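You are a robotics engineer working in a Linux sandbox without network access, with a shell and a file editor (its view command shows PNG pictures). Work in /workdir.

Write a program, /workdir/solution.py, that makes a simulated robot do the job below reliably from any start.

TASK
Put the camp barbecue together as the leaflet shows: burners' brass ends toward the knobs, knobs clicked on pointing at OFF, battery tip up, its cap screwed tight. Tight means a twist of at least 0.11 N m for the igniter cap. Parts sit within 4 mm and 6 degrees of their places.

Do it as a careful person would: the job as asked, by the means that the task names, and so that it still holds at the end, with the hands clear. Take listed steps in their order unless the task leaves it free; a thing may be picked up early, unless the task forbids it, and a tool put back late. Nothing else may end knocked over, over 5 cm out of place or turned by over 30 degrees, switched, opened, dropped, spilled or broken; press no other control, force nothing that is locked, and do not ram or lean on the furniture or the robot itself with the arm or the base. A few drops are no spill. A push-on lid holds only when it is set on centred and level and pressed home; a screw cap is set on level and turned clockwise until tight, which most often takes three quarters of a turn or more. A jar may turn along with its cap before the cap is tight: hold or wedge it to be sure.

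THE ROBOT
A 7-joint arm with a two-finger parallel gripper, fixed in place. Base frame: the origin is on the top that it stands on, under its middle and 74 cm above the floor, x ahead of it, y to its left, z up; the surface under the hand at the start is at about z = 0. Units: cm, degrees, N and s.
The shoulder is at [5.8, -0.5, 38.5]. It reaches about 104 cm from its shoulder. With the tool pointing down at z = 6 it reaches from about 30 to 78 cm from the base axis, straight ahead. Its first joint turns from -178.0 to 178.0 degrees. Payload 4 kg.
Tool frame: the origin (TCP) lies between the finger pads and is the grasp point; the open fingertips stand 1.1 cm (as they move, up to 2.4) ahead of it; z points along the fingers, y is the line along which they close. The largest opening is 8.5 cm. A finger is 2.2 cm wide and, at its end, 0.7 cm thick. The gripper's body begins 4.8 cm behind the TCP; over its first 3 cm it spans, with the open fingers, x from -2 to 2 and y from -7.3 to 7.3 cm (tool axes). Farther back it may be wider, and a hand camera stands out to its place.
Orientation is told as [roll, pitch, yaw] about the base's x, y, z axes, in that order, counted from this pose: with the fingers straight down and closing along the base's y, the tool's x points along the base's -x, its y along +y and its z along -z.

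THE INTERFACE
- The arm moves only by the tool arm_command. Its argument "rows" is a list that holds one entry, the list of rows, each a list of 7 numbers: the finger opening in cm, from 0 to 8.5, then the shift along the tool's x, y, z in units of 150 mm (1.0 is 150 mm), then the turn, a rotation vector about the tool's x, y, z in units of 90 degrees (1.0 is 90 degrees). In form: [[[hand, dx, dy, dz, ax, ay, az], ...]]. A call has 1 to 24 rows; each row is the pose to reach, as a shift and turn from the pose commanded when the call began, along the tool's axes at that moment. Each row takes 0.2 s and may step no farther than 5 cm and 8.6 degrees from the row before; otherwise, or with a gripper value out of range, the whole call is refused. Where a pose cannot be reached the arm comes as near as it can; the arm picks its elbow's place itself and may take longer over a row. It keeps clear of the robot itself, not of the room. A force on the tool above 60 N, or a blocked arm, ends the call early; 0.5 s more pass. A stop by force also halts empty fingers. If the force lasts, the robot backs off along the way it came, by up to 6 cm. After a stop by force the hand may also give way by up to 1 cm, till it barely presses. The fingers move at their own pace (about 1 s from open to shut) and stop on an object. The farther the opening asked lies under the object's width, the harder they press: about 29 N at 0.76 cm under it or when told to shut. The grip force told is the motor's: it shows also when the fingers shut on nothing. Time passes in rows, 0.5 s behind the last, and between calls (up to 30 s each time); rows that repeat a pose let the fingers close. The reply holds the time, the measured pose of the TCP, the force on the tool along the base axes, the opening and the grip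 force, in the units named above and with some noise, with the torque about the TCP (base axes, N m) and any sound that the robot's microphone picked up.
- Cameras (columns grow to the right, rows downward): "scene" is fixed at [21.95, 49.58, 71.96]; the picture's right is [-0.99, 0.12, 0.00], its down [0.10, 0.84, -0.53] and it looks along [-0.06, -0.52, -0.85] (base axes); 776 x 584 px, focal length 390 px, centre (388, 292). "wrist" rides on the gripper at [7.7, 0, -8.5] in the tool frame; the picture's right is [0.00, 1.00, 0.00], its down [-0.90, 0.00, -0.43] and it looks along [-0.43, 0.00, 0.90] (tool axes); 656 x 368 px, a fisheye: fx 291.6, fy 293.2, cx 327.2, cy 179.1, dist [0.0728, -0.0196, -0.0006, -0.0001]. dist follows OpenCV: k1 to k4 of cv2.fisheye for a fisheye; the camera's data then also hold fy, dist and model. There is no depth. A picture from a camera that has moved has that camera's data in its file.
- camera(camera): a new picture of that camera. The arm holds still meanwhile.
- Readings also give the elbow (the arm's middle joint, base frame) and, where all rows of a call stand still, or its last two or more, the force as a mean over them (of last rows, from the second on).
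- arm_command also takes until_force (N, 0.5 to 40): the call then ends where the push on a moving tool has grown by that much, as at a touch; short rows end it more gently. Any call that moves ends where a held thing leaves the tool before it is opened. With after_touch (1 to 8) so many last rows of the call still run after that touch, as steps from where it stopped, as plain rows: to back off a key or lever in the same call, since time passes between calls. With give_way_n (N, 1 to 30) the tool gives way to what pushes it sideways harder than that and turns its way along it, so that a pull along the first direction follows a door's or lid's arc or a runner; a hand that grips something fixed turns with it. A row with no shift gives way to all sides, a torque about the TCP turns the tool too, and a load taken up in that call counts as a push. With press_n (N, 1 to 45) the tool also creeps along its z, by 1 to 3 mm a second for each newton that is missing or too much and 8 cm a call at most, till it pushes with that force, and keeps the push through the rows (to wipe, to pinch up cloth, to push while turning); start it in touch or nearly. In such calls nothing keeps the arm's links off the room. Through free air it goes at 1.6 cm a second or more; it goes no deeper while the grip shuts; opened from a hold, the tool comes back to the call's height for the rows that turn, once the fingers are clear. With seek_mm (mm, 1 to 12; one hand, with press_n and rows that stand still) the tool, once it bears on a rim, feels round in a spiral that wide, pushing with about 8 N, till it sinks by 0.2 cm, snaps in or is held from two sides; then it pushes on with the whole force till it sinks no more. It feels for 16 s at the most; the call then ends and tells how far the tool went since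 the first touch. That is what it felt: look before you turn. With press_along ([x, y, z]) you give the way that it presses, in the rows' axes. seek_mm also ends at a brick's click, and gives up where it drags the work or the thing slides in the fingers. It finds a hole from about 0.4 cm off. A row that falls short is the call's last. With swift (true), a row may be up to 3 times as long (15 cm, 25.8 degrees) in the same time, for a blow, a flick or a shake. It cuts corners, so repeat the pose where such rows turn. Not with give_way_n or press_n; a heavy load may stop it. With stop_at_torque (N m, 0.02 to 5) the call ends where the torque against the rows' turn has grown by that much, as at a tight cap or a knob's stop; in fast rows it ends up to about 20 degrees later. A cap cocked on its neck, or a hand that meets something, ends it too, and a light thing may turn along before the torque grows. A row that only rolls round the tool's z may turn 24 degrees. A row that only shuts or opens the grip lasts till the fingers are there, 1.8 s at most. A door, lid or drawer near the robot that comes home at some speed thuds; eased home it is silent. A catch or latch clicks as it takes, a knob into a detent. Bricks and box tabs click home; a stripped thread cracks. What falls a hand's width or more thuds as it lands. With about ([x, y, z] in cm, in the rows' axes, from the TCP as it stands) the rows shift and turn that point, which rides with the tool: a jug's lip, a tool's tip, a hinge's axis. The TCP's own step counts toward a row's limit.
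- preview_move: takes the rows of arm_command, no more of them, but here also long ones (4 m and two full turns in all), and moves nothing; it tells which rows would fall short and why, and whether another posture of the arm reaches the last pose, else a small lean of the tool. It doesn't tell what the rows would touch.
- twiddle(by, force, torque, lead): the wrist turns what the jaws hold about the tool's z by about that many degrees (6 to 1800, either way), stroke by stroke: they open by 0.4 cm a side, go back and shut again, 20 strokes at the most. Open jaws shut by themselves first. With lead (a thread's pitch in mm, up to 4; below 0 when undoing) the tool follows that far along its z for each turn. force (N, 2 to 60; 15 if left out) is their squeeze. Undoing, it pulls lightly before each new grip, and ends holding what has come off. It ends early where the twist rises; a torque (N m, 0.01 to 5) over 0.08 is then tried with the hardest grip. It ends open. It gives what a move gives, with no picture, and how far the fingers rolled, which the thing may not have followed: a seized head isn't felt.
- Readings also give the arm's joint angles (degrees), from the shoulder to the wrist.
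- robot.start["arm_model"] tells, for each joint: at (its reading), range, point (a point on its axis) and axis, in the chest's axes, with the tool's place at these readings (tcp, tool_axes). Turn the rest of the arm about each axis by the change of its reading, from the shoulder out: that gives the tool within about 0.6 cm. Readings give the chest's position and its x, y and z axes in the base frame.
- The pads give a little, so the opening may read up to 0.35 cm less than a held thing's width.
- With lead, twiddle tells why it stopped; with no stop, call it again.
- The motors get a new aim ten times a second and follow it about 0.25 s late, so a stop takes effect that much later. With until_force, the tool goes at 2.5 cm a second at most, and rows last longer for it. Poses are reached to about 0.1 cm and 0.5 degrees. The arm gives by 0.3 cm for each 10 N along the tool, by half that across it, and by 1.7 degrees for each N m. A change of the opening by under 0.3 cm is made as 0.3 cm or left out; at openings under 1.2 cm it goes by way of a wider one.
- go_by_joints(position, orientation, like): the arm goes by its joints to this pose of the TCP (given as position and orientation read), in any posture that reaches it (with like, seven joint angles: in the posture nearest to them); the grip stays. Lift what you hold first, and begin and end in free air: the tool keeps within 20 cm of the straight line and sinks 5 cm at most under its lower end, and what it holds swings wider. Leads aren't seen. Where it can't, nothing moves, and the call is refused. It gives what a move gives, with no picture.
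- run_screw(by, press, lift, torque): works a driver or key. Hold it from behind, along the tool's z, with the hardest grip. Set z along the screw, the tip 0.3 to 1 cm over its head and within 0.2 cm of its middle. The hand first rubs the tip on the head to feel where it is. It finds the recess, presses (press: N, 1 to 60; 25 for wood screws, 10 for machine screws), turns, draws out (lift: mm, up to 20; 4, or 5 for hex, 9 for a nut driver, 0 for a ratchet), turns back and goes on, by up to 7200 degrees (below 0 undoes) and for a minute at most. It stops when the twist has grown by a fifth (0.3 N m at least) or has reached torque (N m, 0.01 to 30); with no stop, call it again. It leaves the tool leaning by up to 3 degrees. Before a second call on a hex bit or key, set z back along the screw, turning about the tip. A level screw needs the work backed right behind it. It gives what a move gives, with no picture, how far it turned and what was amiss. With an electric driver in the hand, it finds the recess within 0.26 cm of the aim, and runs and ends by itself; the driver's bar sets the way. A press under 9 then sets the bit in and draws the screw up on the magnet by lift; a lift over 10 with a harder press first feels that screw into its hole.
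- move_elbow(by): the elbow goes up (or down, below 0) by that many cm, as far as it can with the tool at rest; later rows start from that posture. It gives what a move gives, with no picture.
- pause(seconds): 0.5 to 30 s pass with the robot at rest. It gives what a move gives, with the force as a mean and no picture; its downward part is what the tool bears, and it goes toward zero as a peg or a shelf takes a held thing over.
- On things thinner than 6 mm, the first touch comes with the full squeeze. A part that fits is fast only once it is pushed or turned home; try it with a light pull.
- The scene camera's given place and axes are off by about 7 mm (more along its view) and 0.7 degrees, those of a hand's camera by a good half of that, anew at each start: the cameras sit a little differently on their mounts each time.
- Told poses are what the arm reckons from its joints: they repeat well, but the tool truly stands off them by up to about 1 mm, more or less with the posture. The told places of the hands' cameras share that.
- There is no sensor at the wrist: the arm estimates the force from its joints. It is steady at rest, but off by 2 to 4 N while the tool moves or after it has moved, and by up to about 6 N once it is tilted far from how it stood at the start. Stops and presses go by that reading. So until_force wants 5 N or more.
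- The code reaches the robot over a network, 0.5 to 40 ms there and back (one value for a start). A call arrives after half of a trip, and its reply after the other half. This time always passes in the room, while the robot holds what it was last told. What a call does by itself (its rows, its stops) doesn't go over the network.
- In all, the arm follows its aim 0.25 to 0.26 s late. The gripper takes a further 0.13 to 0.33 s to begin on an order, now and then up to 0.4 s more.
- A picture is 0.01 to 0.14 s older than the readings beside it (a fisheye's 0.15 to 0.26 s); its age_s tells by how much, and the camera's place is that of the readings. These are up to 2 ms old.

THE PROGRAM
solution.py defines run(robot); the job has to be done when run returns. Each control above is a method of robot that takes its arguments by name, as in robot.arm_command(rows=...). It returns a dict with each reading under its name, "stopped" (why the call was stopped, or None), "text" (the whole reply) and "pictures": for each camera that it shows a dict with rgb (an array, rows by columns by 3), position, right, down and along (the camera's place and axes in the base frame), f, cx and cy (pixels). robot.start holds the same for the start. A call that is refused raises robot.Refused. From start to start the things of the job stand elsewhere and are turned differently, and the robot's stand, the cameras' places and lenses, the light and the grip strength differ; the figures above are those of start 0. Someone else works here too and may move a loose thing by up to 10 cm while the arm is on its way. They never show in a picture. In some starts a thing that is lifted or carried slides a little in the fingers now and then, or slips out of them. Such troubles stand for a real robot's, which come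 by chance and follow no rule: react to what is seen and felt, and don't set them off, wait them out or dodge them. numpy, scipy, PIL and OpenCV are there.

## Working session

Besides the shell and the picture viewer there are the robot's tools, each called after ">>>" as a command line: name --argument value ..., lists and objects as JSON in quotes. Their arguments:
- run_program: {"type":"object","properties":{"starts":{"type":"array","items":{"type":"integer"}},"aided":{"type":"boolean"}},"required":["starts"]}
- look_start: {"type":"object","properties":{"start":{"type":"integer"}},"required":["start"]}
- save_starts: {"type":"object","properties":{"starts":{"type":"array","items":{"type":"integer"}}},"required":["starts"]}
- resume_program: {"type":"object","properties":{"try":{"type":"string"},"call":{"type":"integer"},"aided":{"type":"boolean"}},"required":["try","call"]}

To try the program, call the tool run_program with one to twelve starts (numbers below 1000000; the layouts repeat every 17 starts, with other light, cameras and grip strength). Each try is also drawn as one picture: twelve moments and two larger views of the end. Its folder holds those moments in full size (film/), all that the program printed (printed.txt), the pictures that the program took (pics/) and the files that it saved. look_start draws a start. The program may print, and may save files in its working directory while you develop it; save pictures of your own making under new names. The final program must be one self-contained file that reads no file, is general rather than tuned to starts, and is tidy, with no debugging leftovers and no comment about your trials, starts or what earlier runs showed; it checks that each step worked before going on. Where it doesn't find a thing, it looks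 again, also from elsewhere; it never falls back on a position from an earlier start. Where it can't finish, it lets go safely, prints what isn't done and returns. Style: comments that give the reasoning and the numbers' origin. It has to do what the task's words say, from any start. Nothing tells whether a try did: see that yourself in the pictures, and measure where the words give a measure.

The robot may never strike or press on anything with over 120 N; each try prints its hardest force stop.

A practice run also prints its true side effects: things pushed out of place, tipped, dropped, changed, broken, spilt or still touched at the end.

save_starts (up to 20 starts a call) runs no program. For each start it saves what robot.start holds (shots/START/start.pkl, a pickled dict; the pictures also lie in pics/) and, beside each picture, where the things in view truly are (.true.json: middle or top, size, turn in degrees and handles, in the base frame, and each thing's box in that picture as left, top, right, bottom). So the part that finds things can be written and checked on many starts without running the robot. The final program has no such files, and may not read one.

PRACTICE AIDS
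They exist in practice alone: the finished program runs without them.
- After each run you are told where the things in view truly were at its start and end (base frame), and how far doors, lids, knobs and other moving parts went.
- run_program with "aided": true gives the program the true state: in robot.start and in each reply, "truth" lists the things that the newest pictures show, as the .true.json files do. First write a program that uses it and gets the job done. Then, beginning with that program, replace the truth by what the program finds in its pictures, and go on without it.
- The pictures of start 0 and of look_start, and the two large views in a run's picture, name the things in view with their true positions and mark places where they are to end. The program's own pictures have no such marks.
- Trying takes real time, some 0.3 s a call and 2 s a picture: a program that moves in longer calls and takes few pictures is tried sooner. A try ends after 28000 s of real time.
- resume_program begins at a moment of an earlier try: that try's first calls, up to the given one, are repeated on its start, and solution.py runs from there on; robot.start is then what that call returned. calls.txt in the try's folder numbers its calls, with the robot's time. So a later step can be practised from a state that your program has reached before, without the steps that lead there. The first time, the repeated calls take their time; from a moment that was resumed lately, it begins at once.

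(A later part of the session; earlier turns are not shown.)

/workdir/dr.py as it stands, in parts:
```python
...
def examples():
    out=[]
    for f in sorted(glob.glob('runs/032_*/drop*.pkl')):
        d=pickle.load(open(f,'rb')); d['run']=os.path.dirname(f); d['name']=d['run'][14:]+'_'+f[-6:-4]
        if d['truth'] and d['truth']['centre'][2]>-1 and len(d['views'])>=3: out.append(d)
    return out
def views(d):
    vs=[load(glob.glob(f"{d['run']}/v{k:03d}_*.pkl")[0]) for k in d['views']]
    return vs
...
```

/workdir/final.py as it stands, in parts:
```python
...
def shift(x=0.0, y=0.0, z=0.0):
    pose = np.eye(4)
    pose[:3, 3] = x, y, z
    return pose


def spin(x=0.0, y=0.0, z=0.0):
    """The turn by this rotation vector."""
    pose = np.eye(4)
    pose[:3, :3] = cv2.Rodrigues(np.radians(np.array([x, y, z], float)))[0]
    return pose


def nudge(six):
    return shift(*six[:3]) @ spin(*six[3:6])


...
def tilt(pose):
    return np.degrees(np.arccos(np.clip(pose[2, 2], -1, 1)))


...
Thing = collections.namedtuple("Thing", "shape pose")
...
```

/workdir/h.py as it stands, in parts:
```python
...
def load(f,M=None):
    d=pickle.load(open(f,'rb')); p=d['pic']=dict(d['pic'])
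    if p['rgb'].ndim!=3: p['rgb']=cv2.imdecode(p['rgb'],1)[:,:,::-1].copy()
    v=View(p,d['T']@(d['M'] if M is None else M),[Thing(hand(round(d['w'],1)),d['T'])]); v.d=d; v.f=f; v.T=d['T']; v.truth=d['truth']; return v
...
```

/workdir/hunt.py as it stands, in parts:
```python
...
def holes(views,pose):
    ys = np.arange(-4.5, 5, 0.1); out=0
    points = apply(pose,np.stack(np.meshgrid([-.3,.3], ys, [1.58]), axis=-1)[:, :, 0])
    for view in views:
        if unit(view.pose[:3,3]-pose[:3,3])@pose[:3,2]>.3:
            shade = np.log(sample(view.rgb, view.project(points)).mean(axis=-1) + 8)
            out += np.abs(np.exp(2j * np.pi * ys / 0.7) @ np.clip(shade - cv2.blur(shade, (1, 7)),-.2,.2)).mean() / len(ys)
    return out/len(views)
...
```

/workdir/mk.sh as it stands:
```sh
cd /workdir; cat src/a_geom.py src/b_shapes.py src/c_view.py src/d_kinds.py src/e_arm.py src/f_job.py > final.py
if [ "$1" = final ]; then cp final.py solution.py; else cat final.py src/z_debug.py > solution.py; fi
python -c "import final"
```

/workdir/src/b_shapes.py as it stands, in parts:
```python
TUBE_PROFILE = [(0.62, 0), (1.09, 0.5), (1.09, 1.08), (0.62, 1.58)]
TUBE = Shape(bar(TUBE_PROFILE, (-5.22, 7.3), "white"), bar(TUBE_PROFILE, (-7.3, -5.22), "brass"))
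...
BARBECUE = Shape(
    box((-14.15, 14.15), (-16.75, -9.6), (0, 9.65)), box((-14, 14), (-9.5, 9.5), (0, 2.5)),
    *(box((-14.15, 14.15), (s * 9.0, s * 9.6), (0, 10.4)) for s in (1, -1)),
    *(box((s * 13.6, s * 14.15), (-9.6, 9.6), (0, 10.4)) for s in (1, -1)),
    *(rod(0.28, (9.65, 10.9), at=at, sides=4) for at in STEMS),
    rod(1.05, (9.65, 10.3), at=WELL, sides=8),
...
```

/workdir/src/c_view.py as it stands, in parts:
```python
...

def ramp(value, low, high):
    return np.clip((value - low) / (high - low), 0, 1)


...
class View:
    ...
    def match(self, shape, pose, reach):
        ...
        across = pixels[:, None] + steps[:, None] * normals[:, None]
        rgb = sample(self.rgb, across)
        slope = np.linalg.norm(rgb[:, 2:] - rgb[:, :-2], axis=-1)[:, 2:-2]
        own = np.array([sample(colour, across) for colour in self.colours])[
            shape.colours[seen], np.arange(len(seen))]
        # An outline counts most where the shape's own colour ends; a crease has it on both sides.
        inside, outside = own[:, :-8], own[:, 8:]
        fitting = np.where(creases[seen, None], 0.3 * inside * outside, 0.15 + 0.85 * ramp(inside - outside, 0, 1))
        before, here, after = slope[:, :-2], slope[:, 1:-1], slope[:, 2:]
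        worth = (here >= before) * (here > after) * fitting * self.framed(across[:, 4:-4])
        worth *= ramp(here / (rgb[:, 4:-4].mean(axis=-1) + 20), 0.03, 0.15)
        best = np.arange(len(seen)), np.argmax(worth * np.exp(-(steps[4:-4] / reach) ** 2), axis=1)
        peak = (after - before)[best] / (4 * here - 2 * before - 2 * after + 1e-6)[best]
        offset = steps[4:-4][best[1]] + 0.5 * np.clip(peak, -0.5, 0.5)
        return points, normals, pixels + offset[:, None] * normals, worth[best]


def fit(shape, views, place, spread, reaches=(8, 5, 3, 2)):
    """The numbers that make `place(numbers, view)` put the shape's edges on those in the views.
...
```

View /workdir/tmp/v.png

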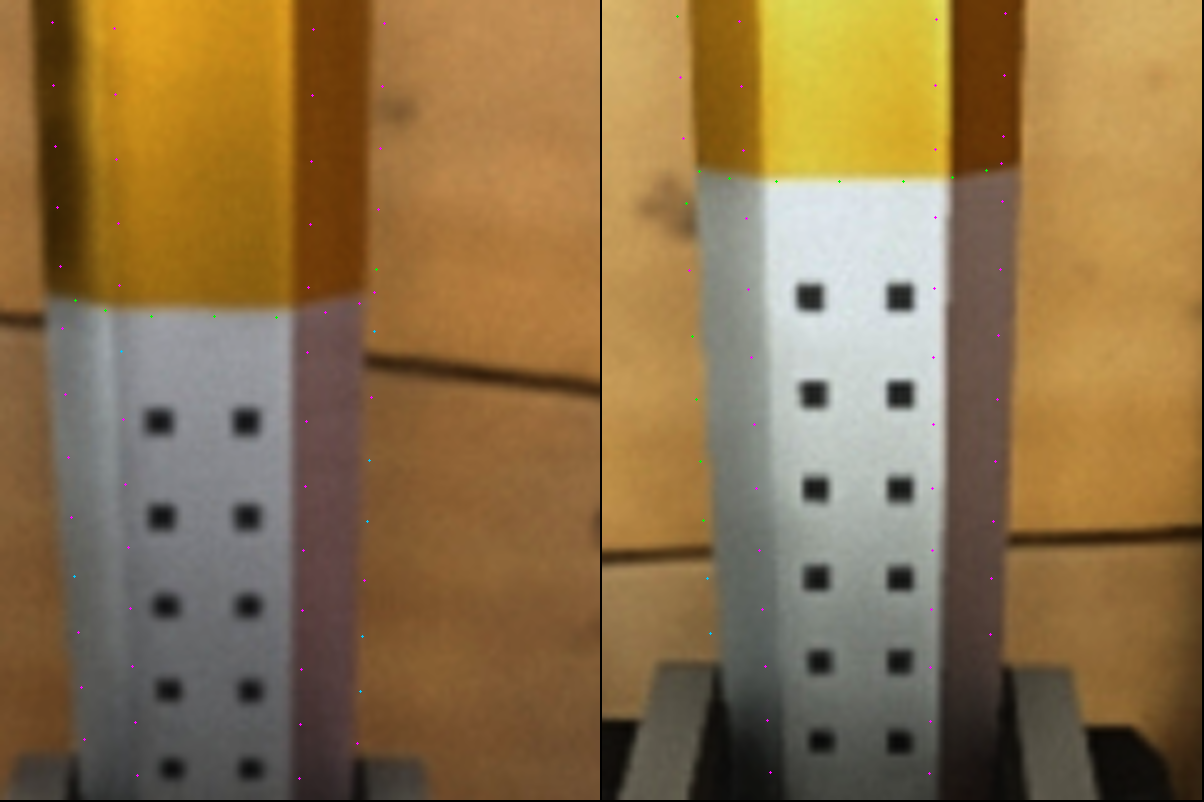

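```bash
cd /workdir; python - <<'E'
p='src/b_shapes.py'; s=open(p).read()
s=s.replace('[(0.62, 0), (1.09, 0.5), (1.09, 1.08), (0.62, 1.58)]','[(0.6, 0), (1.1, 0.4), (1.1, 1.2), (0.6, 1.6)]'); open(p,'w').write(s)
p='src/c_view.py'; s=open(p).read()
s=s.replace("        before, here, after = slope","        if shape is TUBE and reach<=3 and SHINY: fitting = np.maximum(fitting, SHINY[0]*(SHINY[1]+(1-SHINY[1])*np.maximum(inside,outside)))\n        before, here, after = slope")
s=s.replace("def ramp(","SHINY=[]\ndef ramp("); open(p,'w').write(s)
E
sh mk.sh; cat > tmp/q.py <<'E'
import sys; sys.path.insert(0,'.')
from hunt import *
import final
mid=np.array([0,0,.8])
for d in examples():
    if d['kind']!='burner' or d['name']=='20_02': continue
    vs=views(d)
    for v in vs: v.unblinded; v.blinds.append(Thing(BARBECUE,d['B']))
    P0=pickle.load(open(f"tmp/h_{d['name']}.pkl",'rb'))[0][2]@shift(*mid); row=[]
    for sh in ([],[.6,.3],[1,.3],[1,1]):
        final.SHINY[:]=sh; out=[]
        for r in range(0,180,15):
            P=P0@spin(y=r)
            n,s=fit(TUBE,vs,lambda n,_:P@nudge(n)@shift(*-mid),[1,1,1,10,10,10],(3,3,2,2))
            P=P@nudge(n); out.append((s,tilt(P),P))
        s,t,P=max(out,key=lambda o:o[0]); s2=max([o[0] for o in out if abs(o[2][:3,2]@P[:3,2])<.93])
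        row.append('%.2f/%.2f t%3d h%.3f,%.3f'%(s,s2,t,holes(vs,P@shift(*-mid)),holes(vs,P@spin(y=180)@shift(*-mid))))
    print(d['name'],'%3d'%d['truth']['tilt'],' | '.join(row))
E
python tmp/q.py
```

```text
19_02 147 0.23/0.21 t 96 h0.000,0.001 | 0.41/0.34 t 33 h0.001,0.000 | 0.59/0.46 t 33 h0.001,0.000 | 0.88/0.69 t 33 h0.001,0.000
20_01   4 0.37/0.33 t125 h0.000,0.018 | 0.52/0.43 t  3 h0.060,0.000 | 0.72/0.58 t  3 h0.060,0.000 | 0.81/0.61 t  3 h0.060,0.000
24_01   0 0.31/0.31 t102 h0.000,0.000 | 0.50/0.45 t  1 h0.057,0.000 | 0.70/0.60 t  0 h0.057,0.000 | 0.78/0.64 t  0 h0.057,0.000
24_02 146 0.27/0.26 t 83 h0.001,0.000 | 0.43/0.36 t 32 h0.001,0.000 | 0.63/0.45 t 32 h0.001,0.000 | 0.80/0.55 t 32 h0.001,0.000
25_00   6 0.34/0.32 t  6 h0.071,0.000 | 0.56/0.44 t  6 h0.072,0.000 | 0.77/0.58 t  6 h0.071,0.000 | 0.85/0.63 t  6 h0.072,0.000
25_01  12 0.30/0.29 t 83 h0.000,0.000 | 0.52/0.42 t 12 h0.078,0.000 | 0.73/0.57 t 12 h0.078,0.000 | 0.85/0.62 t 12 h0.078,0.000
26_02 152 0.19/0.18 t 76 h0.001,0.000 | 0.37/0.29 t 28 h0.001,0.000 | 0.54/0.40 t 28 h0.001,0.000 | 0.89/0.66 t 28 h0.001,0.000
27_01   7 0.32/0.29 t120 h0.000,0.011 | 0.48/0.46 t  7 h0.060,0.000 | 0.67/0.59 t  6 h0.060,0.000 | 0.75/0.63 t  7 h0.060,0.000
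27_02  32 0.19/0.17 t 61 h0.015,0.000 | 0.29/0.27 t 32 h0.069,0.000 | 0.42/0.38 t 31 h0.069,0.000 | 0.70/0.60 t 31 h0.070,0.000
30_02 180 0.28/0.27 t 99 h0.000,0.001 | 0.49/0.43 t  0 h0.001,0.000 | 0.68/0.55 t  0 h0.001,0.000 | 0.81/0.63 t  0 h0.001,0.000
```

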